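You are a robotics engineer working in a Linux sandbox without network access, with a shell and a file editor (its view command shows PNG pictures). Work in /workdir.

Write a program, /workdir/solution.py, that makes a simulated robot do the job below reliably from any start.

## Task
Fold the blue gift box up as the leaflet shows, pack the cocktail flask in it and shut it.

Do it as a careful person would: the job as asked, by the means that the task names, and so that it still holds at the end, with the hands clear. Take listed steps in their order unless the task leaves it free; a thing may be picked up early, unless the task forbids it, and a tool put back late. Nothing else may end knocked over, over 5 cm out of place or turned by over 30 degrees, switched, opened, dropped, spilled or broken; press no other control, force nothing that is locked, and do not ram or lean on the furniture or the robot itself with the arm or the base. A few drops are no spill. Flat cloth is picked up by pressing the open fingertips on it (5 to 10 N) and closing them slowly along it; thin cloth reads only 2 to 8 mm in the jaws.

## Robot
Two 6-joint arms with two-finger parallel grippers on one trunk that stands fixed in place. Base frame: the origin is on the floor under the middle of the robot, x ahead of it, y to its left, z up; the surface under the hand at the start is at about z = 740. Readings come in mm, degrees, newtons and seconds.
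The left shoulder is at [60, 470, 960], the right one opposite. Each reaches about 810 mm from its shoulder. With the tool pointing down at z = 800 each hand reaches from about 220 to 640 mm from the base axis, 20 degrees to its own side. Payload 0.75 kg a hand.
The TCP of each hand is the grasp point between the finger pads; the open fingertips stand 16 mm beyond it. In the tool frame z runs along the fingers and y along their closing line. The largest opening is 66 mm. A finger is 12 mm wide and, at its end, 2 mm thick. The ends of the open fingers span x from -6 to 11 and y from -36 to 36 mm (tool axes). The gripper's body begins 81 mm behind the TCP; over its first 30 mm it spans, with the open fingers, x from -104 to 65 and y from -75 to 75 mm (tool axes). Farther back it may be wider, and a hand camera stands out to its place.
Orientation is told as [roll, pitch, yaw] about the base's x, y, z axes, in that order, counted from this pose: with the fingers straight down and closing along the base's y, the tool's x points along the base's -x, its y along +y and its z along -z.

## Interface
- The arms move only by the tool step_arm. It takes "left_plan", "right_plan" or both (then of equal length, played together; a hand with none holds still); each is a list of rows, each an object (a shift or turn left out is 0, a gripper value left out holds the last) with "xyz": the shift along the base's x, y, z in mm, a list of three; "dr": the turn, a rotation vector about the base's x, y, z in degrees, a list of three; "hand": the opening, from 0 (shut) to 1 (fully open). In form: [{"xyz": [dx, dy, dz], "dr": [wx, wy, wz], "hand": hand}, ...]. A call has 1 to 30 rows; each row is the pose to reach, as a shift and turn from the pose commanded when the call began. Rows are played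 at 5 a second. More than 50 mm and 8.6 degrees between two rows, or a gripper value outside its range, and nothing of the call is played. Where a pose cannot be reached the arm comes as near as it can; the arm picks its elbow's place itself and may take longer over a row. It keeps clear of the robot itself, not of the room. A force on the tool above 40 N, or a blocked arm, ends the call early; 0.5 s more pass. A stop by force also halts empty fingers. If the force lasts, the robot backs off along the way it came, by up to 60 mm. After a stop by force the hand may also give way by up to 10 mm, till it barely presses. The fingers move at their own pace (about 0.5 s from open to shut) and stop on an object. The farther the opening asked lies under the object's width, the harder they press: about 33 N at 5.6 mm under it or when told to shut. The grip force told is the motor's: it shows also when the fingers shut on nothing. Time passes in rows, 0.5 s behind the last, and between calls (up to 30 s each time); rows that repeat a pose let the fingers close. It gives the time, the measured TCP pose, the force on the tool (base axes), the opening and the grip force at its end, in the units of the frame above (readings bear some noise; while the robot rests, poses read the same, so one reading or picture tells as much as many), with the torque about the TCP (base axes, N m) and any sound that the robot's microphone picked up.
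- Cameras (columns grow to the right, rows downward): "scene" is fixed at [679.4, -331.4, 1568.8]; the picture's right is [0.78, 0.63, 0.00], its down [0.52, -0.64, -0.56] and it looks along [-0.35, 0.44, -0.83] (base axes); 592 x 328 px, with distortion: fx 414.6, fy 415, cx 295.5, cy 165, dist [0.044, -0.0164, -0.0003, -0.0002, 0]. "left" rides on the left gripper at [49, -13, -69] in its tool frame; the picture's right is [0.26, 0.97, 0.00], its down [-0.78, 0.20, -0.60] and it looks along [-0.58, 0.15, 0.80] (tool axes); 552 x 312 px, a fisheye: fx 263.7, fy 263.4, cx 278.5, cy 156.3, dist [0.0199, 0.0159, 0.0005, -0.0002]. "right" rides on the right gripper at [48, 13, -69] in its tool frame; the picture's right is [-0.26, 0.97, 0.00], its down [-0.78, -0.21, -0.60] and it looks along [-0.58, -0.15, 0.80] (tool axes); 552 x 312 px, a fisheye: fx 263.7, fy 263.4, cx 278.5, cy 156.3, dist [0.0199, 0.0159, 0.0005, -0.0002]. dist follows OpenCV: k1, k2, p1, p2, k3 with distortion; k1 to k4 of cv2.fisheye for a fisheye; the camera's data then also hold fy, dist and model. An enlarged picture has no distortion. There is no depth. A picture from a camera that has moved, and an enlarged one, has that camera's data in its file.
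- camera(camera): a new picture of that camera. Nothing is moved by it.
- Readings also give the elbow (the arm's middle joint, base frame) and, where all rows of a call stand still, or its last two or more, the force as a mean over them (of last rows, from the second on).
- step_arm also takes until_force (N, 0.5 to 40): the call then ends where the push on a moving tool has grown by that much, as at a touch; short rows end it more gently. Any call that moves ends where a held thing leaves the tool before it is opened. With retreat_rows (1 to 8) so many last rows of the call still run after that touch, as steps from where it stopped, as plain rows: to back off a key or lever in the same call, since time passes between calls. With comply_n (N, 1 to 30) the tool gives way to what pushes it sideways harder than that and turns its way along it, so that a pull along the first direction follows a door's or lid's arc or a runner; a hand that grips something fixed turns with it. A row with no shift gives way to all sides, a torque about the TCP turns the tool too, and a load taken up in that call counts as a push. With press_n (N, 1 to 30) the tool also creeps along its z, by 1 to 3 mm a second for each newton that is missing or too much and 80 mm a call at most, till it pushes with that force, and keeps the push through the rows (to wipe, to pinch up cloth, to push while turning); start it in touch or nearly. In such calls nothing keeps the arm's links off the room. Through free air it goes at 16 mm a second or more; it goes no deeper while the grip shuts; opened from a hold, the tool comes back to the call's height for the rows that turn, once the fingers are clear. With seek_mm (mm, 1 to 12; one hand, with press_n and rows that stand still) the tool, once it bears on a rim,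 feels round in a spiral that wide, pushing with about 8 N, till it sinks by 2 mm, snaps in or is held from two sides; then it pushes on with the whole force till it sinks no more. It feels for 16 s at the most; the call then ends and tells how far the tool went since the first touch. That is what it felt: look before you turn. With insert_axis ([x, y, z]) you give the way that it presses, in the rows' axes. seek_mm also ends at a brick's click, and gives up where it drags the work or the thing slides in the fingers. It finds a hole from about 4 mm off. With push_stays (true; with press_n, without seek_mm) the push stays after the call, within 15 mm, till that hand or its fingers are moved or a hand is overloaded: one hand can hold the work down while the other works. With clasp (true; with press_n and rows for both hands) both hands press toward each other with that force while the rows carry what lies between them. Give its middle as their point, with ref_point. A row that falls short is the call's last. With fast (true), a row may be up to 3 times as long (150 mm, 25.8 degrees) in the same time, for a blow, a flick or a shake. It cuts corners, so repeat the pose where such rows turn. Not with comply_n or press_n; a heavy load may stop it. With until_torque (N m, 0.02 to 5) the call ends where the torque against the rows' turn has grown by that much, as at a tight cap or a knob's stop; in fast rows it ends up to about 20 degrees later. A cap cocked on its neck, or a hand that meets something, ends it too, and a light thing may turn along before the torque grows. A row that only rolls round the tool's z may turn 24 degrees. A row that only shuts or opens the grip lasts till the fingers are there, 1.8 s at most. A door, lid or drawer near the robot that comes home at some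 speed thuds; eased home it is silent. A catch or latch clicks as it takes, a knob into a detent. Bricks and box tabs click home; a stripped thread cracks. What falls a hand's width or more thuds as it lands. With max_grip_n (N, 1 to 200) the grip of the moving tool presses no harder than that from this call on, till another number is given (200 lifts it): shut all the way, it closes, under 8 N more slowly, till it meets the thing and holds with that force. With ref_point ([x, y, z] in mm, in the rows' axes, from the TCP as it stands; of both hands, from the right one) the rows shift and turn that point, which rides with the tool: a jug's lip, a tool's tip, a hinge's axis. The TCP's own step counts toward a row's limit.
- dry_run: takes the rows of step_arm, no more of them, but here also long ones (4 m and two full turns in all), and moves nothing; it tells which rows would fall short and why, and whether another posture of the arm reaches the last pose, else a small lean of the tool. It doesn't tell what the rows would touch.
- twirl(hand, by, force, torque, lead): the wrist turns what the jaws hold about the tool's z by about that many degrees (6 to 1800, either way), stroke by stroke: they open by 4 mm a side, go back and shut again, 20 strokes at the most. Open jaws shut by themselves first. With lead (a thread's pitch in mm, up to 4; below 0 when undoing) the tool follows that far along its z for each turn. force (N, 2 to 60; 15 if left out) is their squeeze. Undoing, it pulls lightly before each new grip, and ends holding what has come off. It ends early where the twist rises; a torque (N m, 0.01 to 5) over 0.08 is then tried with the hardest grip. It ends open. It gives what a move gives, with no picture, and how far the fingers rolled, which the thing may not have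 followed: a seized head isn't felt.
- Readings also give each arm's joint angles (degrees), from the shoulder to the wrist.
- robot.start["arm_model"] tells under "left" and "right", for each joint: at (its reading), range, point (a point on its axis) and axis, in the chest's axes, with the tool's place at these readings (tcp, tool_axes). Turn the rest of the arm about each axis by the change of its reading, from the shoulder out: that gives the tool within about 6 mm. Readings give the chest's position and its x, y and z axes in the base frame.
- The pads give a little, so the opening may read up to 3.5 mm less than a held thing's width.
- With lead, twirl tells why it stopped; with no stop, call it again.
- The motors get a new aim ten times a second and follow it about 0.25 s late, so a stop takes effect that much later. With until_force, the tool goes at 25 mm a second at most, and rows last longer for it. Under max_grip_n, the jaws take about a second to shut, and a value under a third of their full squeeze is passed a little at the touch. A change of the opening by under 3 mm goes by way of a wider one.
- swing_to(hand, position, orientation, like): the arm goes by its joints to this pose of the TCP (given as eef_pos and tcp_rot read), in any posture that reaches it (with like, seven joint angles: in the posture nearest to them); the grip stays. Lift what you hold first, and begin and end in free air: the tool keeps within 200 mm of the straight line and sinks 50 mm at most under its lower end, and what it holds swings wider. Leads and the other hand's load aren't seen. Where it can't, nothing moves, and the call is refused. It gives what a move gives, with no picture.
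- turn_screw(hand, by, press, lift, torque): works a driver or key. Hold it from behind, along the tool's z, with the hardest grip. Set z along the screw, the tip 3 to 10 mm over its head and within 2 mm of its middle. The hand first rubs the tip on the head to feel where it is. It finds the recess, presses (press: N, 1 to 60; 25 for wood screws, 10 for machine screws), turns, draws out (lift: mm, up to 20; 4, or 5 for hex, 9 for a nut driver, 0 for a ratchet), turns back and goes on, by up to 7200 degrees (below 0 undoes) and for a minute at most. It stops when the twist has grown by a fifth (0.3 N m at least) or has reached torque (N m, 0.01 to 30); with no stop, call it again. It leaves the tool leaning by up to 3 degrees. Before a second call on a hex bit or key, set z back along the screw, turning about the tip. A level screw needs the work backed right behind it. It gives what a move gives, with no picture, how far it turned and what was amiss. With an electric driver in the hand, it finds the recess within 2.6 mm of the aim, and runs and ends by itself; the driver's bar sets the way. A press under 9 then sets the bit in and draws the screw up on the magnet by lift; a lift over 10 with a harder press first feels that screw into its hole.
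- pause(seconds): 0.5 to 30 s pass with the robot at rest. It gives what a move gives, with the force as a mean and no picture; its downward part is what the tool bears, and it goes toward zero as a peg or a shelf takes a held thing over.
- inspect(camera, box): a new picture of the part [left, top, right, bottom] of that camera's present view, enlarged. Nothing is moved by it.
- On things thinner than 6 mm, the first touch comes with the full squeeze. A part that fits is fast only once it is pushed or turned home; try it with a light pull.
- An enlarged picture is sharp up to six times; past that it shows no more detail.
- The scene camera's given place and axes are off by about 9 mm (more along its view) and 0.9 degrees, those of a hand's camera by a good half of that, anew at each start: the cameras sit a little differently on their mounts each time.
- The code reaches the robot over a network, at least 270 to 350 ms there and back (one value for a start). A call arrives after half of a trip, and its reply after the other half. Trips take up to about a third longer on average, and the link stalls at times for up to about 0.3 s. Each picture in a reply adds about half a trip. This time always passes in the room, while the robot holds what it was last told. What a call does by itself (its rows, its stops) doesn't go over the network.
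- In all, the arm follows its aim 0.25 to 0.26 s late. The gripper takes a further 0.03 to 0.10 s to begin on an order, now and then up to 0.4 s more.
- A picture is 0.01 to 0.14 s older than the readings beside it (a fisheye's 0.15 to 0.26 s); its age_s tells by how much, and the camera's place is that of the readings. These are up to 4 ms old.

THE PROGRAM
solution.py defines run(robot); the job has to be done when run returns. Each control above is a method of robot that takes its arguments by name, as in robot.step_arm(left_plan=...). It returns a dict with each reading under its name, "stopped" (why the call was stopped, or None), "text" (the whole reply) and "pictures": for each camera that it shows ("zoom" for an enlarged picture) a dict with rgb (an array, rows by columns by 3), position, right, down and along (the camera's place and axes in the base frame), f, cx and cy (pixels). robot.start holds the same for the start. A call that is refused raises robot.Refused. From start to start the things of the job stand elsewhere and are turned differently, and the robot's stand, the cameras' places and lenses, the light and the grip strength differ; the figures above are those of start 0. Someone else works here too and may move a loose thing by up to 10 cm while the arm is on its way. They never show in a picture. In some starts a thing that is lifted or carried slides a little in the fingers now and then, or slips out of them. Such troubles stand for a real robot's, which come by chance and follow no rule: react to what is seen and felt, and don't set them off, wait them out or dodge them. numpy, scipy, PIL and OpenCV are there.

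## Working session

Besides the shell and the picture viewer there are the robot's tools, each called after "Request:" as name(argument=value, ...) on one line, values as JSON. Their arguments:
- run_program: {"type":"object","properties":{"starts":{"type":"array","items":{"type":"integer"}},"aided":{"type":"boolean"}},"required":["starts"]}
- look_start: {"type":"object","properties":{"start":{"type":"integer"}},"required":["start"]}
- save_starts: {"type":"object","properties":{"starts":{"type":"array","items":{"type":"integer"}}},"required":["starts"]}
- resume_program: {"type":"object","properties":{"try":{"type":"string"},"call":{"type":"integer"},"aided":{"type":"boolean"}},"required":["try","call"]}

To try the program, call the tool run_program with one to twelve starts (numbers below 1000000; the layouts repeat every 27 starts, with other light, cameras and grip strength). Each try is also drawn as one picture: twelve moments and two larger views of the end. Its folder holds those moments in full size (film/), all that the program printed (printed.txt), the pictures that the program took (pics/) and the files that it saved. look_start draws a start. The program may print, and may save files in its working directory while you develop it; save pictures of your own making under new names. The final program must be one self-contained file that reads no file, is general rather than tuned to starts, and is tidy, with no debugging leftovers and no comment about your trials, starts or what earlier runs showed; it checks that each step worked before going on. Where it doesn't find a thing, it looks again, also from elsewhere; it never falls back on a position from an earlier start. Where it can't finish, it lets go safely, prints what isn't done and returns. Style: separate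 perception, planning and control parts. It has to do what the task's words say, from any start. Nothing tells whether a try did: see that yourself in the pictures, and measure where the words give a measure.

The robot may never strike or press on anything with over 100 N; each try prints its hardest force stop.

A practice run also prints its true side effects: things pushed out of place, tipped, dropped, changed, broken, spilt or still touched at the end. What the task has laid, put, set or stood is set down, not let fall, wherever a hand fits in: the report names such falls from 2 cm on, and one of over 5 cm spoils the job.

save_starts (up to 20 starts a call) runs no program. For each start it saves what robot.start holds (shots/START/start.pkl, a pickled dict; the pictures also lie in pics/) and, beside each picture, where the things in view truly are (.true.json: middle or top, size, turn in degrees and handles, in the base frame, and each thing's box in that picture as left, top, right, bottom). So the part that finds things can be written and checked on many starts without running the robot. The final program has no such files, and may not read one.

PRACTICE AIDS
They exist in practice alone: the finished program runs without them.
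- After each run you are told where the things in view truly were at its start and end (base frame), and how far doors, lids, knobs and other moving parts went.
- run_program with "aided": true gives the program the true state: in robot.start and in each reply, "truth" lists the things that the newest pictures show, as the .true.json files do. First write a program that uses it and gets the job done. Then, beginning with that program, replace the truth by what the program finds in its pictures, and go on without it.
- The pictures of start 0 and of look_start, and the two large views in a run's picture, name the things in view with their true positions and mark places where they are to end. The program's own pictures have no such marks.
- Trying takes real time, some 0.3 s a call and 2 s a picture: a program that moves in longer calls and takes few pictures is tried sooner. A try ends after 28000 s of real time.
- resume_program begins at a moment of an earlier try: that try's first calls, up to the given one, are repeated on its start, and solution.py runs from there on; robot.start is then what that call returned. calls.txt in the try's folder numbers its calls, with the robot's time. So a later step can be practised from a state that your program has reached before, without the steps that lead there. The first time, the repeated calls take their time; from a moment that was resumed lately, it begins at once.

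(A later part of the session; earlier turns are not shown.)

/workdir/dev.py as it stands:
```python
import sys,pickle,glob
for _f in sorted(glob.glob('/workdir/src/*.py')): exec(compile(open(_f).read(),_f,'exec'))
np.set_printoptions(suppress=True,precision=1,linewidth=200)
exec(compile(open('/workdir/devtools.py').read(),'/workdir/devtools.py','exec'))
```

```bash
cd /workdir && ls && wc -l src/*.py devtools.py mock.py dev.py
```

```text
__pycache__
dev.py
devtools.py
kin0.py
lib0.py
mock.py
pics
runs
shots
solution.py
src
start0
tmp
vis0.py
   177 src/a_geom.py
   151 src/b_things.py
   360 src/c_sight.py
   169 src/d1_space.py
   345 src/d2_plans.py
   309 src/d3_tasks.py
   240 src/e_ctrl.py
   523 src/f_job.py
   107 devtools.py
    65 mock.py
     4 dev.py
  2450 total
```

```bash
cd /workdir && cat src/a_geom.py src/b_things.py
```

```text
from functools import lru_cache
from itertools import product

import numpy as np
import cv2
from scipy.ndimage import map_coordinates
from scipy.optimize import least_squares
from scipy.spatial.distance import cdist
from scipy.spatial.transform import Rotation

# ----------------------------------------------------------------------------
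# Geometry and kinematics (mm; angles in degrees unless they are joint angles)
# ----------------------------------------------------------------------------
HANDS = ("left", "right")
SIDE = {"left": 1, "right": -1}
OTHER = {"left": "right", "right": "left"}
TABLE_Z = 740.0
UP = np.array([0.0, 0.0, 1.0])
TIP = 16.0
MAX_GAP = 66.0
TOOL_DOWN = np.diag([-1.0, 1.0, -1.0])
FLANGE = np.array([[0.0, 0, 1], [0, 1, 0], [-1, 0, 0]])
JOINT_MIN = np.radians([-175, -104, 2, -175, -105, -175])
JOINT_MAX = np.radians([175, 70, 178, 175, 126, 175])
SAFE_MIN = np.radians([-165, -95, 24, -160, -98, -166])
SAFE_MAX = np.radians([165, 66, 165, 160, 120, 166])
STRAIGHT_WRIST = np.radians(12)
UPPER_ARM, FOREARM, HAND_LENGTH = (59.55, 0.0, 300.0), 300.0, 199.8 + TIP


def vec(*values):
    return np.array(values, float)


def unit(v):
    v = np.asarray(v, float)
    return v / (np.linalg.norm(v) + 1e-12)


def sind(a):
    return np.sin(np.radians(a))


def cosd(a):
    return np.cos(np.radians(a))


def wrap(a):
    return (a + 180.0) % 360.0 - 180.0


def turn(rotvec):
    return cv2.Rodrigues(np.radians(np.asarray(rotvec, float)))[0]


def turn_of(matrix):
    return Rotation.from_matrix(matrix).as_rotvec(degrees=True)


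def rot_x(a):
    c, s = np.cos(a), np.sin(a)
    return np.array([[1, 0, 0], [0, c, -s], [0, s, c]])


def rot_y(a):
    c, s = np.cos(a), np.sin(a)
    return np.array([[c, 0, s], [0, 1, 0], [-s, 0, c]])


def rot_z(a):
    c, s = np.cos(a), np.sin(a)
    return np.array([[c, -s, 0], [s, c, 0], [0, 0, 1]])


def from_rpy(rpy):
    return Rotation.from_euler("xyz", rpy, degrees=True).as_matrix() @ TOOL_DOWN


def to_rpy(axes):
    return Rotation.from_matrix(axes @ TOOL_DOWN).as_euler("xyz", degrees=True)


def tool_axes(z, x=None, y=None):
    """Tool axes with the fingers along z and the x or y axis near the given one."""
    z = unit(z)
    x = unit(np.cross(y, z)) if x is None else unit(x - z * (z @ x))
    return np.stack([x, np.cross(z, x), z], 1)


def shoulder_of(hand):
    return vec(60.0, 470.0 * SIDE[hand], 960.0)


def chain(hand, q):
    """Elbow, wrist, fingertip, tool axes and the six joint axes."""
    waist = rot_z(q[0])
    upper = waist @ rot_y(q[1])
    fore = upper @ rot_y(q[2] - np.pi / 2)
    pitched = fore @ rot_x(q[3]) @ rot_y(q[4])
    axes = pitched @ rot_x(q[5]) @ FLANGE
    elbow = shoulder_of(hand) + upper @ UPPER_ARM
    wrist = elbow + FOREARM * fore[:, 0]
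    joints = np.array([waist[:, 2], upper[:, 1], fore[:, 1], fore[:, 0], pitched[:, 1], pitched[:, 0]])
    return elbow, wrist, wrist + HAND_LENGTH * axes[:, 2], axes, joints


def forward(hand, q):
    """Pose of the point midway between the fingertips."""
    return chain(hand, q)[2:4]


def jacobian(hand, q):
    elbow, wrist, tip, _, joints = chain(hand, q)
    origins = np.array([shoulder_of(hand)] * 2 + [elbow] + [wrist] * 3)
    return np.vstack([np.cross(joints, tip - origins).T, joints.T])


def inverse(hand, tip, axes, near):
    """Joint angles (elbow up) for a fingertip pose, nearest to `near`; None if out of reach."""
    d = tip - HAND_LENGTH * axes[:, 2] - shoulder_of(hand)
    upper, span = np.linalg.norm(UPPER_ARM), np.linalg.norm(d)
    if not 60.0 < span < upper + FOREARM - 0.5:
        return None
    kink = np.arctan2(UPPER_ARM[0], UPPER_ARM[2])
    q0 = np.arctan2(d[1], d[0])
    q1 = (np.arctan2(np.hypot(d[0], d[1]), d[2]) - kink
          - np.arccos((upper ** 2 + span ** 2 - FOREARM ** 2) / (2 * upper * span)))
    q2 = np.pi + kink - np.arccos((upper ** 2 + FOREARM ** 2 - span ** 2) / (2 * upper * FOREARM))
    m = (rot_z(q0) @ rot_y(q1 + q2 - np.pi / 2)).T @ axes @ FLANGE.T
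    options = []
    for s in (1, -1):
        q = vec(q0, q1, q2, np.arctan2(s * m[1, 0], -s * m[2, 0]),
                s * np.arccos(np.clip(m[0, 0], -1, 1)), np.arctan2(s * m[0, 1], s * m[0, 2]))
        options.append(near + (q - near + np.pi) % (2 * np.pi) - np.pi)
    return min(options, key=lambda q: np.abs(q - near).sum())


class Build:
    """How an arm differs from its readings: its joints' offsets, and the shift and the tilt of its shoulder."""

    DOUBTS = vec(1.2, 0.5, 0.5, 3, 2, 3, 4, 4, 2, 0.35, 0.35)

    def __init__(self, hand, numbers=0 * DOUBTS):
        self.hand, self.offset, self.tilt = hand, np.radians(numbers[:6]), turn((*numbers[9:], 0))
        self.shift = shoulder_of(hand) + numbers[6:9] - self.tilt @ shoulder_of(hand)

    def pose(self, q):
        """The true pose at these joint readings."""
        tip, axes = forward(self.hand, q + self.offset)
        return self.tilt @ tip + self.shift, self.tilt @ axes

    def inward(self, tip, axes):
        """A true pose as the arm's kinematics see it."""
        return (tip - self.shift) @ self.tilt, self.tilt.T @ axes


class Frame:
    """A frame lying on the table: x, y and heading."""

    def __init__(self, x, y, heading):
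        self.origin = vec(x, y, TABLE_Z)
        self.heading = float(heading)
        self.axes = rot_z(np.radians(heading))

    def __call__(self, *p):
        return self.origin + self.dir(*p)

    def dir(self, *p):
        return (np.asarray(p[0], float) if len(p) == 1 else vec(*p)) @ self.axes.T

    def local(self, p):
        return (np.asarray(p) - self.origin) @ self.axes

    def params(self):
        return vec(self.origin[0], self.origin[1], self.heading)


# ----------------------------------------------------------------------------
# The things. The box's panels are given in its frame: X towards the lid, Y to the left, z up
# ----------------------------------------------------------------------------
CARD = 3.0
FLASK_SIZE = (125.0, 52.0, 23.0)
LEAFLET_WIDTH, LEAFLET_FOOT, LEAFLET_TOP = 420.0, 96.0, (38.0, 265.0)


def rim_of(outline, step, corners=False):
    """Points along an outline in the card's middle plane, and the outward direction at each."""
    sense = np.sign(cv2.contourArea(outline.astype("f4"), oriented=True))
    points, normals = [], []
    for a, b in zip(outline, np.roll(outline, -1, 0)):
        count = int(np.linalg.norm(b - a) / step) + corners
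        for f in (np.arange(count) + 0.5 * (not corners)) / max(count, 1):
            points.append(vec(*(a + f * (b - a)), CARD / 2))
            normals.append(sense * unit(vec(b[1] - a[1], a[0] - b[0], 0)))
    return np.array(points), np.array(normals)


class Panel:
    """A flat panel, hinged to its parent along the line through `hinge` across `outward`."""

    def __init__(self, parent, hinge, outward, length, outline):
        self.parent, self.length = parent, length
        self.hinge, self.outward = vec(*hinge, CARD / 2), vec(*outward, 0)
        self.outline = np.array(outline, float)
        (x0, y0), (x1, y1) = self.outline.min(0), self.outline.max(0)
        grid = np.array([(x, y) for x in np.linspace(x0, x1, int((x1 - x0) / 12) + 2)
                         for y in np.linspace(y0, y1, int((y1 - y0) / 12) + 2)])
        inside = [cv2.pointPolygonTest(self.outline.astype("f4"), tuple(p), True) > -1 for p in grid]
        flat = np.vstack([grid[inside], self.outline])
        self.points = np.c_[flat, np.full(len(flat), CARD / 2)]
        self.ring = rim_of(self.outline, 40.0, corners=True)[0]
        self.rim, self.normals = rim_of(self.outline, 5.0)


def mirrored(half):
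    return half + [(x, -y) for x, y in half[::-1] if y]


def make_panels():
    panels = {
        "base": Panel(None, (0, 0), (1, 0), 0, mirrored([(51.5, 88.3), (-51.5, 88.3)])),
        "front wall": Panel("base", (-51.5, 0), (-1, 0), 50.5, mirrored(
            [(-51.5, 85), (-102, 85), (-102, 10.7), (-96.5, 9.2), (-92.7, 5.3), (-91.3, 0)])),
        "back wall": Panel("base", (51.5, 0), (1, 0), 51, mirrored([(51.5, 85), (102.6, 85)])),
        "lid": Panel("back wall", (102.6, 0), (1, 0), 99.4, mirrored([(102.6, 77.3), (202, 77.3)])),
        "tuck flap": Panel("lid", (202, 0), (1, 0), 44.7, mirrored(
            [(202, 72), (226, 72), (234, 70.7), (240.5, 66.5), (245, 60), (246.7, 52)])),
    }
    ear = [(55, 85), (55, 127.5), (59, 131.5), (84.5, 131.5), (99, 107), (100.5, 85)]
    wing = [(104.8, 77.3), (106, 84), (110, 91), (116, 98.5), (124.5, 105.5), (147.5, 118.5), (181, 118.5),
            (195.5, 77.3)]
    for side, s in SIDE.items():
        def add(name, parent, x, y, length, outline):
            panels[side + " " + name] = Panel(parent, (x, s * y), (0, s), length, [(a, s * b) for a, b in outline])

        add("front ear", "front wall", -72, 85, 46.5, [(-x, y) for x, y in ear])
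        add("back ear", "back wall", 72, 85, 46.5, ear)
        add("lid wing", "lid", 164, 77.3, 41.2, wing)
        add("outer wall", "base", 0, 88.3, 51.2, [(53, 88.3), (53, 139.5), (-53, 139.5), (-53, 88.3)])
        add("wall top", side + " outer wall", 0, 139.5, 6.6,
            [(48.7, 139.5), (48.4, 146.1), (-48.4, 146.1), (-48.7, 139.5)])
        add("inner wall", side + " wall top", 0, 146.1, 47.9,
            [(48.4, 146.1), (45.5, 194), (10, 194), (8.5, 196.5), (-8.5, 196.5), (-10, 194), (-45.5, 194),
             (-48.4, 146.1)])
    return panels


PANELS = make_panels()


def make_panel_map():
    """For each square millimetre of the flat blank, the number of the panel there (from 1)."""
    image = np.zeros((2 * MAP_MIDDLE, 2 * MAP_MIDDLE), np.uint8)
    for number, panel in enumerate(PANELS.values(), 1):
        cv2.fillPoly(image, [np.round(panel.outline + MAP_MIDDLE).astype(np.int32)], number)
    return image


MAP_MIDDLE = 256
PANEL_MAP = make_panel_map()


class Box:
    """Where the box lies and how far each crease is folded (degrees)."""

    def __init__(self, frame, angles=None):
        self.frame = frame
        self.angles = dict.fromkeys(PANELS, 0.0)
        self.angles.update(angles or {})
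        self.placements = {"base": (frame.axes, frame.origin)}

    def changed(self, angles=None, frame=None):
        return Box(frame or self.frame, {**self.angles, **(angles or {})})

    def placement(self, name):
        """Rotation and shift that take a panel from the flat blank to where it is."""
        if name not in self.placements:
            panel = PANELS[name]
            axes, origin = self.placement(panel.parent)
            fold = turn(self.angles[name] * vec(panel.outward[1], -panel.outward[0], 0))
            self.placements[name] = axes @ fold, origin + axes @ (panel.hinge - fold @ panel.hinge)
        return self.placements[name]

    def place(self, name, points):
        axes, origin = self.placement(name)
        return np.asarray(points, float) @ axes.T + origin

    def points(self, names=PANELS):
        return np.vstack([self.place(name, PANELS[name].points) for name in names])

    def raised(self, without=()):
        """Points of the card that stand off the table, but for panels with one of these words in their names."""
        points = self.points([name for name in PANELS if not any(word in name for word in without)])
        return points[points[:, 2] > TABLE_Z + 8]

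    def footprint(self):
        """Points of the outline that lie low."""
        points = np.vstack([self.place(name, panel.rim[::3]) for name, panel in PANELS.items()])
        return points[points[:, 2] < TABLE_Z + 40]

    def first_hit(self, eye, targets):
        """Where the rays from the eye first meet the card, in parts of the way to their targets."""
        nearest = np.full(len(targets), np.inf)
        for number, name in enumerate(PANELS, 1):
            axes, origin = self.placement(name)
            start, rays = (eye - origin) @ axes, (targets - eye) @ axes
            part = (CARD / 2 - start[2]) / np.where(np.abs(rays[:, 2]) < 1e-6, 1e-6, rays[:, 2])
            x, y = np.clip(start[:2] + part[:, None] * rays[:, :2] + MAP_MIDDLE + 0.5, 0, 2 * MAP_MIDDLE - 1).astype(int).T
            nearest = np.where((PANEL_MAP[y, x] == number) & (part > 0), np.minimum(nearest, part), nearest)
        return nearest


def grid(xs, ys, z):
    return np.array([(x, y, z) for x in xs for y in ys], float)


def flask_points(frame):
    length, width, height = FLASK_SIZE
    return frame(grid(np.linspace(-length, length, 9) / 2, np.linspace(-width, width, 5) / 2, height))


def leaflet_points(frame, margin=12.0):
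    """Points round the leaflet's stand, a little way off it."""
    xs, (ridge, height) = np.linspace(-1, 1, 23) * (LEAFLET_WIDTH / 2 + margin), LEAFLET_TOP
    return frame(np.vstack([grid(xs, [(1 - f) * s * LEAFLET_FOOT + f * ridge + s * margin], f * (height + margin))
                            for s, count in ((-1, 16), (1, 8)) for f in np.linspace(0, 1, count)]))
```

```bash
cd /workdir && cat src/c_sight.py
```

```text
# ----------------------------------------------------------------------------
# Perception: pictures, and the poses of things in them
# ----------------------------------------------------------------------------
CAMERAS = ("scene", *HANDS)
MAP_CELLS = np.stack(np.meshgrid(np.arange(120, 800, 5.0), np.arange(-480, 620, 5.0), 0.0), -1)[:, :, 0]
LEAFLET_AREA = ((680, -150, -120), (680, 120, -90), (640, 380, -60), (420, 560, -30))


def smooth_step(values, low, high):
    return np.clip((values - low) / (high - low), 0, 1)


class View:
    """A picture, what its pixels show, and the pose of its camera."""

    def __init__(self, picture):
        self.lens = {key: value for key, value in picture.items() if key != "rgb"}
        u, _, v = np.linalg.svd(np.stack([picture["right"], picture["down"], picture["along"]], 1))
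        self.position, self.axes = np.asarray(picture["position"], float), u @ v
        red, green, blue = np.moveaxis(cv2.GaussianBlur(picture["rgb"].astype("f4"), (0, 0), 0.8), 2, 0)
        total = red + green + blue + 25
        self.light = np.log(total)
        self.cool = 1.5 * (blue - red) / total
        bright = smooth_step(total / np.percentile(total, 92), 0.30, 0.42)
        tinted = (green - red) / np.maximum(blue - red, 1)
        self.card = (smooth_step(self.cool, 0.10, 0.20) * smooth_step(tinted, 0.12, 0.25)
                     * smooth_step(tinted, 0.85, 0.75))
        self.turquoise = smooth_step((green - red) / total, 0.10, 0.15) * smooth_step(tinted, 0.8, 0.95) * bright
        wood = np.median(np.r_[self.cool[(self.cool < -0.1) & (bright > 0.5)], -0.2])
        self.table = smooth_step(self.cool, 0.4 * wood, 0.6 * wood) * smooth_step(total / np.percentile(total, 92), 0.22, 0.3)
        self.pale = bright * smooth_step(self.cool, 0.12, 0.07) * (1 - self.table)
        self.evidence = self.card - self.table
        self.coarse = cv2.resize(self.evidence, None, fx=0.5, fy=0.5, interpolation=cv2.INTER_AREA)
        self.free = np.ones(total.shape, "f4")

    def hide(self, bodies):
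        """Leave out the pixels that these convex bodies cover."""
        for corners in bodies:
            if np.all((corners - self.position) @ self.axes[:, 2] > 5):
                cv2.fillConvexPoly(self.free, cv2.convexHull(np.clip(self.project(corners), -3000, 3000).astype(np.int32)), 0)

    def project(self, points, pose=None):
        position, axes = pose or (self.position, self.axes)
        local = (points - position) @ axes
        x, y, z = local[..., 0], local[..., 1], local[..., 2]
        lens, k = self.lens, self.lens.get("dist")
        if lens.get("model") == "fisheye":
            radius = np.hypot(x, y) + 1e-9
            t = np.minimum(np.arctan2(radius, z), 1.5)
            scale = t * (1 + t ** 2 * (k[0] + t ** 2 * (k[1] + t ** 2 * (k[2] + t ** 2 * k[3])))) / radius
        else:
            scale = 1 / np.maximum(z, 1.0)
            if k is not None:
                r = np.minimum((x * x + y * y) * scale ** 2, 1.5)
                scale = scale * (1 + r * (k[0] + r * (k[1] + r * k[4])))
        return np.stack([lens["cx"] + lens["f"] * scale * x, lens["cy"] + lens.get("fy", lens["f"]) * scale * y], -1)

    def inside(self, pixels, margin=0):
        return np.all((pixels >= margin) & (pixels < np.array(self.card.shape[::-1]) - 1 - margin), axis=-1)

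    def sample(self, image, points):
        pixels = self.project(points)
        index = np.clip(pixels + 0.5, 0, np.array(image.shape[::-1]) - 1).astype(int)
        return image[index[..., 1], index[..., 0]] * self.inside(pixels)

    def overlap(self, box):
        """Square millimetres of card, less those of table, that the box's outline covers."""
        mask = np.zeros(self.coarse.shape, np.uint8)
        for name, panel in PANELS.items():
            ring = np.clip(self.project(box.place(name, panel.ring)), -2000, 2000)
            cv2.fillPoly(mask, [np.round(4 * ring - 2).astype(np.int32)], 1, shift=3)
        pixel = 2 * np.linalg.norm(box.frame.origin - self.position) / self.lens["f"]
        return float(cv2.sumElems(mask * self.coarse)[0]) * pixel ** 2


def search_frames(parts, middle, spread, count=8000):
    """The frame, within `spread` of `middle`, in which points show what they should, and its score.

    Each part is (view, image, points): the image tells how well each pixel suits these points."""
    def score(poses):
        c, s = cosd(poses[:, 2:]), sind(poses[:, 2:])
        total = np.zeros(len(poses))
        for view, image, points in parts:
            x, y, z = points.T
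            world = np.stack([poses[:, :1] + c * x - s * y, poses[:, 1:2] + s * x + c * y, 0 * c + TABLE_Z + z], -1)
            total += view.sample(image, world.astype("f4")).mean(1)
        return total

    rng = np.random.default_rng(0)
    poses = middle + spread * rng.uniform(-1, 1, (count, 3))
    for keep, size in ((100, 20), (60, 12), (30, 7), (15, 4), (10, 2), (10, 1)):
        best = poses[np.argsort(-score(poses))[:keep]]
        poses = np.vstack([best, np.repeat(best, 900 // keep, 0) + size * vec(1, 1, 0.6) * rng.normal(size=(900 // keep * keep, 3))])
    scores = score(poses)
    order = np.argsort(-scores)[:20]
    mean = poses[order[0]] + np.median(wrap(poses[order] - poses[order[0]]), 0)
    return Frame(mean[0], mean[1], wrap(mean[2])), float(scores[order[0]])


def search_box(views, box, spread):
    points = box.changed(frame=Frame(0, 0, 0)).points() - TABLE_Z * UP
    parts = [(view, view.evidence, points[::5]) for view in views]
    return box.changed(frame=search_frames(parts, box.frame.params(), vec(*spread))[0])


def search_blank(views):
    """The flat blank, anywhere, as most of the views show it; their cameras' poses may be well off."""
    points = Box(Frame(0, 0, 0)).points()[::5] - TABLE_Z * UP
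    found = [search_frames([(view, view.evidence, points)], vec(350, 100, 0), vec(200, 250, 180), 5000) for view in views]
    poses, weights = np.array([frame.params() for frame, _ in found]), np.maximum([score for _, score in found], 0.01) ** 3
    apart = poses - poses[:, None]
    apart[..., 2] = wrap(apart[..., 2])
    votes = weights * np.all(np.abs(apart) < (110, 110, 16), axis=2)
    best = np.argmax(votes.sum(1) + 0.1 * weights)
    return Box(Frame(*(poses[best] + votes[best] @ apart[best] / votes[best].sum())))


def from_above(views, image, z=0.0):
    """A map of the work area, a cell for each of MAP_CELLS: the most that any view's image shows there."""
    return np.max([view.sample(image(view), MAP_CELLS + (TABLE_Z + z) * UP) for view in views], 0).astype("f4")


def table_outline(views, standing):
    """The convex outline of the table top, as far as the views show it; `standing` are points known to be on it."""
    seen = sum(from_above([view], lambda v: v.table + v.card) > 0.5 for view in views) >= min(2, len(views) // 4 + 1)
    _, labels, stats, _ = cv2.connectedComponentsWithStats(cv2.morphologyEx(seen.astype("u1"), cv2.MORPH_OPEN, np.ones((9, 9))))
    large = 1 + np.flatnonzero(stats[1:, cv2.CC_STAT_AREA] > 0.25 * stats[1:, cv2.CC_STAT_AREA].max(initial=0))
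    return cv2.convexHull(np.vstack([MAP_CELLS[np.isin(labels, large)], standing])[:, :2].astype("f4"))


def search_flask(views, near=None, height=0.0):
    """The flask's frame (x towards its cap), by its turquoise top and white label, and how well it shows (0 to 1)."""
    top = FLASK_SIZE[2] + height
    if near is None:
        turquoise = from_above(views, lambda v: v.turquoise, top)
        spot = cv2.blur(turquoise, (15, 15)) - 2 * cv2.blur(turquoise, (45, 45))
        near = MAP_CELLS[np.unravel_index(spot.argmax(), spot.shape)]
    rim = np.vstack([grid(np.arange(-58, 25, 10), (-22.5, 22.5), top), grid((22, 30, 38), (-10, 0, 10), top)])
    label = grid(np.arange(-50, 12, 12), (-12, 0, 12), top)
    beside = np.vstack([grid(np.arange(-58, 25, 10), (-29.5, 29.5), top), grid((-66.5, 48), (-16, 0, 16), top)])
    parts = []
    for view in views:
        parts += [(view, view.turquoise - 0.3 * view.table, rim),
                  (view, 0.4 * (view.pale + 0.4 * view.turquoise - view.table), label),
                  (view, -0.5 * (view.turquoise + 0.6 * view.pale), beside)]
    frame = search_frames(parts, vec(near[0], near[1], 0), vec(45, 45, 180), 5000)[0]
    return frame, max(view.sample(view.turquoise, frame(rim)).mean() for view in views)


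def search_leaflet(views):
    """The frame of the leaflet's stand (y away from its face), and how well it shows (0 to 1)."""
    def on_face(xs, heights):
        return np.array([(x, np.interp(z, (0, LEAFLET_TOP[1]), (-LEAFLET_FOOT, LEAFLET_TOP[0])), z) for x in xs for z in heights])

    half = LEAFLET_WIDTH / 2
    drawings = np.vstack([on_face((88, 130, 175), (20, 58)), on_face((-155, -125, -20, 15), (50,)), on_face((-150, -110), (196,))])
    paper = np.vstack([on_face(np.linspace(5 - half, half - 5, 12), (4, 84)), on_face((8 - half, -68, 66, half - 8), (40, 130, 240))])
    around = np.vstack([grid(np.linspace(-half, half, 12), (-LEAFLET_FOOT - 8, -LEAFLET_FOOT - 30), 0),
                        on_face((-half - 12, half + 12), (0, 15, 30))])
    parts = []
    for view in views:
        parts += [(view, view.evidence, drawings), (view, view.pale - view.table - view.card, paper),
                  (view, view.table - view.pale, around)]
    frame = max((search_frames(parts, vec(*middle), vec(170, 170, 45), 4000) for middle in LEAFLET_AREA),
                key=lambda found: found[1])[0]
    return frame, max(min(view.sample(view.card, frame(drawings)).mean(), view.sample(view.pale, frame(paper)).mean())
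                      for view in views)


class Edges:
    """Points on the rims of the box's panels, matched with the edges that a view shows near them."""

    NAMES = np.concatenate([[name] * len(panel.rim) for name, panel in PANELS.items()])
    FLAT = np.vstack([panel.rim for panel in PANELS.values()])
    OUT = np.vstack([panel.normals for panel in PANELS.values()])

    def __init__(self, view, box, radius, inner=False):
        placements = [box.placement(name) for name in PANELS]
        self.panel = np.concatenate([[i] * len(panel.rim) for i, panel in enumerate(PANELS.values())])
        axes = np.array([p[0] for p in placements])[self.panel]
        self.view, self.flat = view, self.FLAT
        rays = self.points(box) - view.position
        far = np.linalg.norm(rays, axis=1)
        out, up = np.einsum("nij,nj->ni", axes, self.OUT), axes[:, :, 2]
        across = np.cross(rays, np.cross(up, out))
        across *= (np.sign((across * out).sum(1)) / (np.linalg.norm(across, axis=1) + 1e-9))[:, None]
        self.flat = self.FLAT + np.sign((across * up).sum(1))[:, None] * UP * CARD / 2
        points, scale = self.points(box), far / view.lens["f"]
        pixels = view.project(points)
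        along = view.project(points + np.cross(up, out)) - pixels
        normal = along[:, ::-1] * (1, -1) / (np.linalg.norm(along, axis=1)[:, None] + 1e-9)
        normal *= np.sign(((view.project(points + across) - pixels) * normal).sum(1))[:, None]
        behind = box.first_hit(view.position, points + across * np.maximum(3 * scale, 2.5)[:, None])
        seen = view.inside(pixels, 4) & (np.linalg.norm(along, axis=1) * scale > 0.25)
        outline = seen & np.isinf(behind)
        shift, found = np.zeros(len(points)), np.zeros(len(points), bool)
        reach = float(np.clip(radius / np.median(scale), 2, 45))
        shift[outline], found[outline], self.agreeing, self.known = self.outline_shifts(pixels[outline], normal[outline], reach)
        self.weight = np.where(outline, 1.0, 0.5)[found]
        self.outline = outline[found]
        self.panel, self.flat, self.normal, self.scale = self.panel[found], self.flat[found], normal[found], scale[found]
        self.pixels = (pixels + shift[:, None] * normal)[found]

    def profiles(self, image, pixels, normal, steps):
        at = pixels[:, None] + steps[:, None] * normal[:, None]
        return map_coordinates(image, [at[..., 1], at[..., 0]], order=1, cval=0.0)

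    def outline_shifts(self, pixels, normal, reach):
        """How far outward the card gives way to something lighter, in pixels."""
        view, steps = self.view, np.arange(-reach - 3.5, reach + 3.6, 0.5)
        card, clear, cool = (self.profiles(image, pixels, normal, steps)
                             for image in (view.card, view.table + view.pale, view.cool))
        fits = (card[:, :-14] > 0.5) & (clear[:, 14:] > 0.5)
        drop = (cool[:, 5:-9] - cool[:, 9:-5]) * fits * np.exp(-0.5 * (steps[7:-7] / reach) ** 2)
        best, rows = drop.argmax(1), np.arange(len(pixels))
        window = cool[rows[:, None], best[:, None] + np.arange(15)]
        share = np.clip((window - window[:, -1:]) / (window[:, :1] - window[:, -1:] + 1e-6), 0, 1)
        shift, found = steps[best] + 0.5 * (share.sum(1) - 0.5), drop[rows, best] > 0.03
        inner, outer = self.profiles(view.evidence, pixels, normal, vec(-5, 5)).T
        wrong = (inner < -0.5) | (outer > 0.5)
        right = (inner > 0.5) & (outer < -0.5)
        return shift, found, int(right.sum()), int((right | wrong).sum())

    def points(self, box):
        axes, origins = (np.array(part)[self.panel] for part in zip(*map(box.placement, PANELS)))
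        return np.einsum("nij,nj->ni", axes, self.flat) + origins

    def misses(self, box, pose=None):
        """Millimetres between each rim point and its edge."""
        return ((self.view.project(self.points(box), pose) - self.pixels) * self.normal).sum(1) * self.scale


def fit_edges(views, model, doubts, radii, start=None):
    """Fit the numbers of model(numbers) -> (box, camera poses) to the edges; they are about 0, give or take `doubts`."""
    numbers, steps = np.zeros(len(doubts)) if start is None else start.copy(), np.diag(np.minimum(doubts, 1.0) * 0.05)
    for radius in radii:
        box, poses = model(numbers)
        for view, pose in zip(views, poses):
            view.position, view.axes = pose
        edges = [Edges(view, box, radius) for view in views]

        def misses(values):
            state, cameras = model(values)
            return np.concatenate([e.misses(state, pose) for e, pose in zip(edges, cameras)])

        now = misses(numbers)
        slopes = np.stack([(misses(numbers + step) - now) / step.sum() for step in steps], 1)
        trust, change = np.concatenate([e.weight for e in edges]) / (1.0 + 0.3 * radius) ** 2, np.zeros(len(numbers))
        for width in (1.0, 0.6, 0.4, 0.3, 0.25, 0.25):
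            weights = trust / (1 + ((now + slopes @ change) / (width * radius)) ** 2)
            normal = slopes.T @ (weights[:, None] * slopes) + np.diag(doubts ** -2.0)
            change = -np.linalg.solve(normal, slopes.T @ (weights * now) + numbers / doubts ** 2)
        numbers = numbers + change
    return numbers, np.sqrt(np.diag(np.linalg.inv(normal))), edges


class Mounts:
    """What the readings leave out: how the arms are built and how the cameras sit."""

    HAND_DOUBTS = np.r_[Build.DOUBTS, 5, 5, 5, 0.4, 0.4, 0.4]
    DOUBTS = np.r_[HAND_DOUBTS, HAND_DOUBTS, 10, 10, 15, 1, 1, 1]

    def __init__(self, numbers=0 * DOUBTS):
        self.numbers = numbers
        parts = dict(zip(HANDS, numbers[:-6].reshape(2, -1)))
        self.builds = {hand: Build(hand, part[:-6]) for hand, part in parts.items()}
        self.cameras = {name: (part[-6:-3], turn(part[-3:])) for name, part in {**parts, "scene": numbers}.items()}

    def pose(self, shot, q=None):
        """The true pose of the camera that took a shot; or its pose at other joint readings."""
        shift, tilt = self.cameras[shot.camera]
        if shot.camera == "scene":
            return shot.position + shift, tilt @ shot.axes
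        tip, axes = self.builds[shot.camera].pose(shot.q if q is None else q)
        return tip + axes @ (shot.position + shift), axes @ tilt @ shot.axes

    def view(self, shot):
        shot.view.position, shot.view.axes = self.pose(shot)
        return shot.view


class Shot:
    """A picture with its camera's given pose: in the base frame for the scene camera, else in the hand's."""

    def __init__(self, camera, picture, arm=None):
        self.camera, self.view = camera, View(picture)
        self.position, self.axes = self.view.position, self.view.axes
        if arm:
            tip, axes = arm.read_pose
            self.q, self.position, self.axes = arm.q.copy(), (self.position - tip) @ axes, axes.T @ self.axes


def calibrate(shots, box, doubts=(30, 30, 6)):
    """Find the mounts, and the flat blank's place, from shots of it from many sides; and how well they agree."""
    def model(numbers):
        mounts = Mounts(numbers[3:])
        return box.changed(frame=Frame(*(box.frame.params() + numbers[:3]))), [mounts.pose(shot) for shot in shots]

    numbers, _, edges = fit_edges([shot.view for shot in shots], model, np.r_[doubts, Mounts.DOUBTS],
                                  (40, 30, 22, 16, 12, 8, 6, 4, 3, 2))
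    return Mounts(numbers[3:]), model(numbers)[0], min((e.agreeing + 10) / (e.known + 10) for e in edges)


def agreement(views, box):
    """The share of the box's outline, of what is seen of it, that has card within and table without."""
    edges = [Edges(view, box, 2) for view in views]
    return sum(e.agreeing for e in edges) / (sum(e.known for e in edges) + 5)


def locate_box(views, box, spread, loose):
    """The box as the views show it. It is known to `spread` (mm, mm, degrees), and its creases to `loose` (degrees)."""
    if spread[0] > 12:
        box = search_box(views, box, 2 * vec(*spread))
    for name, doubt in loose.items():
        if doubt > 8:
            angles = box.angles[name] + doubt * np.linspace(-2.5, 2.5, 15)
            scores = [sum(view.overlap(box.changed({name: a})) for view in views) - 60 * ((a - box.angles[name]) / doubt) ** 2
                      for a in angles]
            box = box.changed({name: angles[np.argmax(scores)]})
    poses = [(view.position, view.axes) for view in views]

    def model(numbers):
        return box.changed({name: box.angles[name] + turned for name, turned in zip(loose, numbers[3:])},
                           Frame(*(box.frame.params() + numbers[:3]))), poses

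    numbers, doubts, _ = fit_edges(views, model, np.r_[spread, list(loose.values())], (14, 10, 7, 5, 3.5, 2.5))
    return model(numbers)[0], doubts


class Eyes:
    """Takes the pictures."""

    def __init__(self, rig):
        self.rig, self.mounts = rig, Mounts()
        self.first = {camera: Shot(camera, rig.reply["pictures"][camera], rig.arms.get(camera)) for camera in CAMERAS}

    def shot(self, camera):
        return Shot(camera, self.rig.call("camera", camera=camera)["pictures"][camera], self.rig.arms.get(camera))

    def zoom(self, points, margin=40.0):
        """An enlarged shot of the scene round these points."""
        view = self.mounts.view(self.first["scene"])
        pixels, size = view.project(points), vec(*view.card.shape[::-1])
        rim = margin * view.lens["f"] / np.linalg.norm(points.mean(0) - view.position)
        low, high = np.clip(pixels.min(0) - rim, 0, size - 40), np.clip(pixels.max(0) + rim, 40, size)
        reply = self.rig.call("inspect", camera="scene", box=[int(v) for v in (*low, *high)])
        return Shot("scene", reply["pictures"]["zoom"])

    def sees(self, hand, points):
        """Whether a good part of the points lies in the view of the hand's camera."""
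        shot = self.first[hand]
        pixels = shot.view.project(points, self.mounts.pose(shot, self.rig.arms[hand].q))
        return shot.view.inside(pixels).mean() > 0.15

    def views(self, points, margin=40.0):
        """New views of these points from all cameras that have them in sight."""
        shots = [self.zoom(points, margin)] + [self.shot(hand) for hand in HANDS if self.sees(hand, points)]
        return [self.mounts.view(shot) for shot in shots]
```

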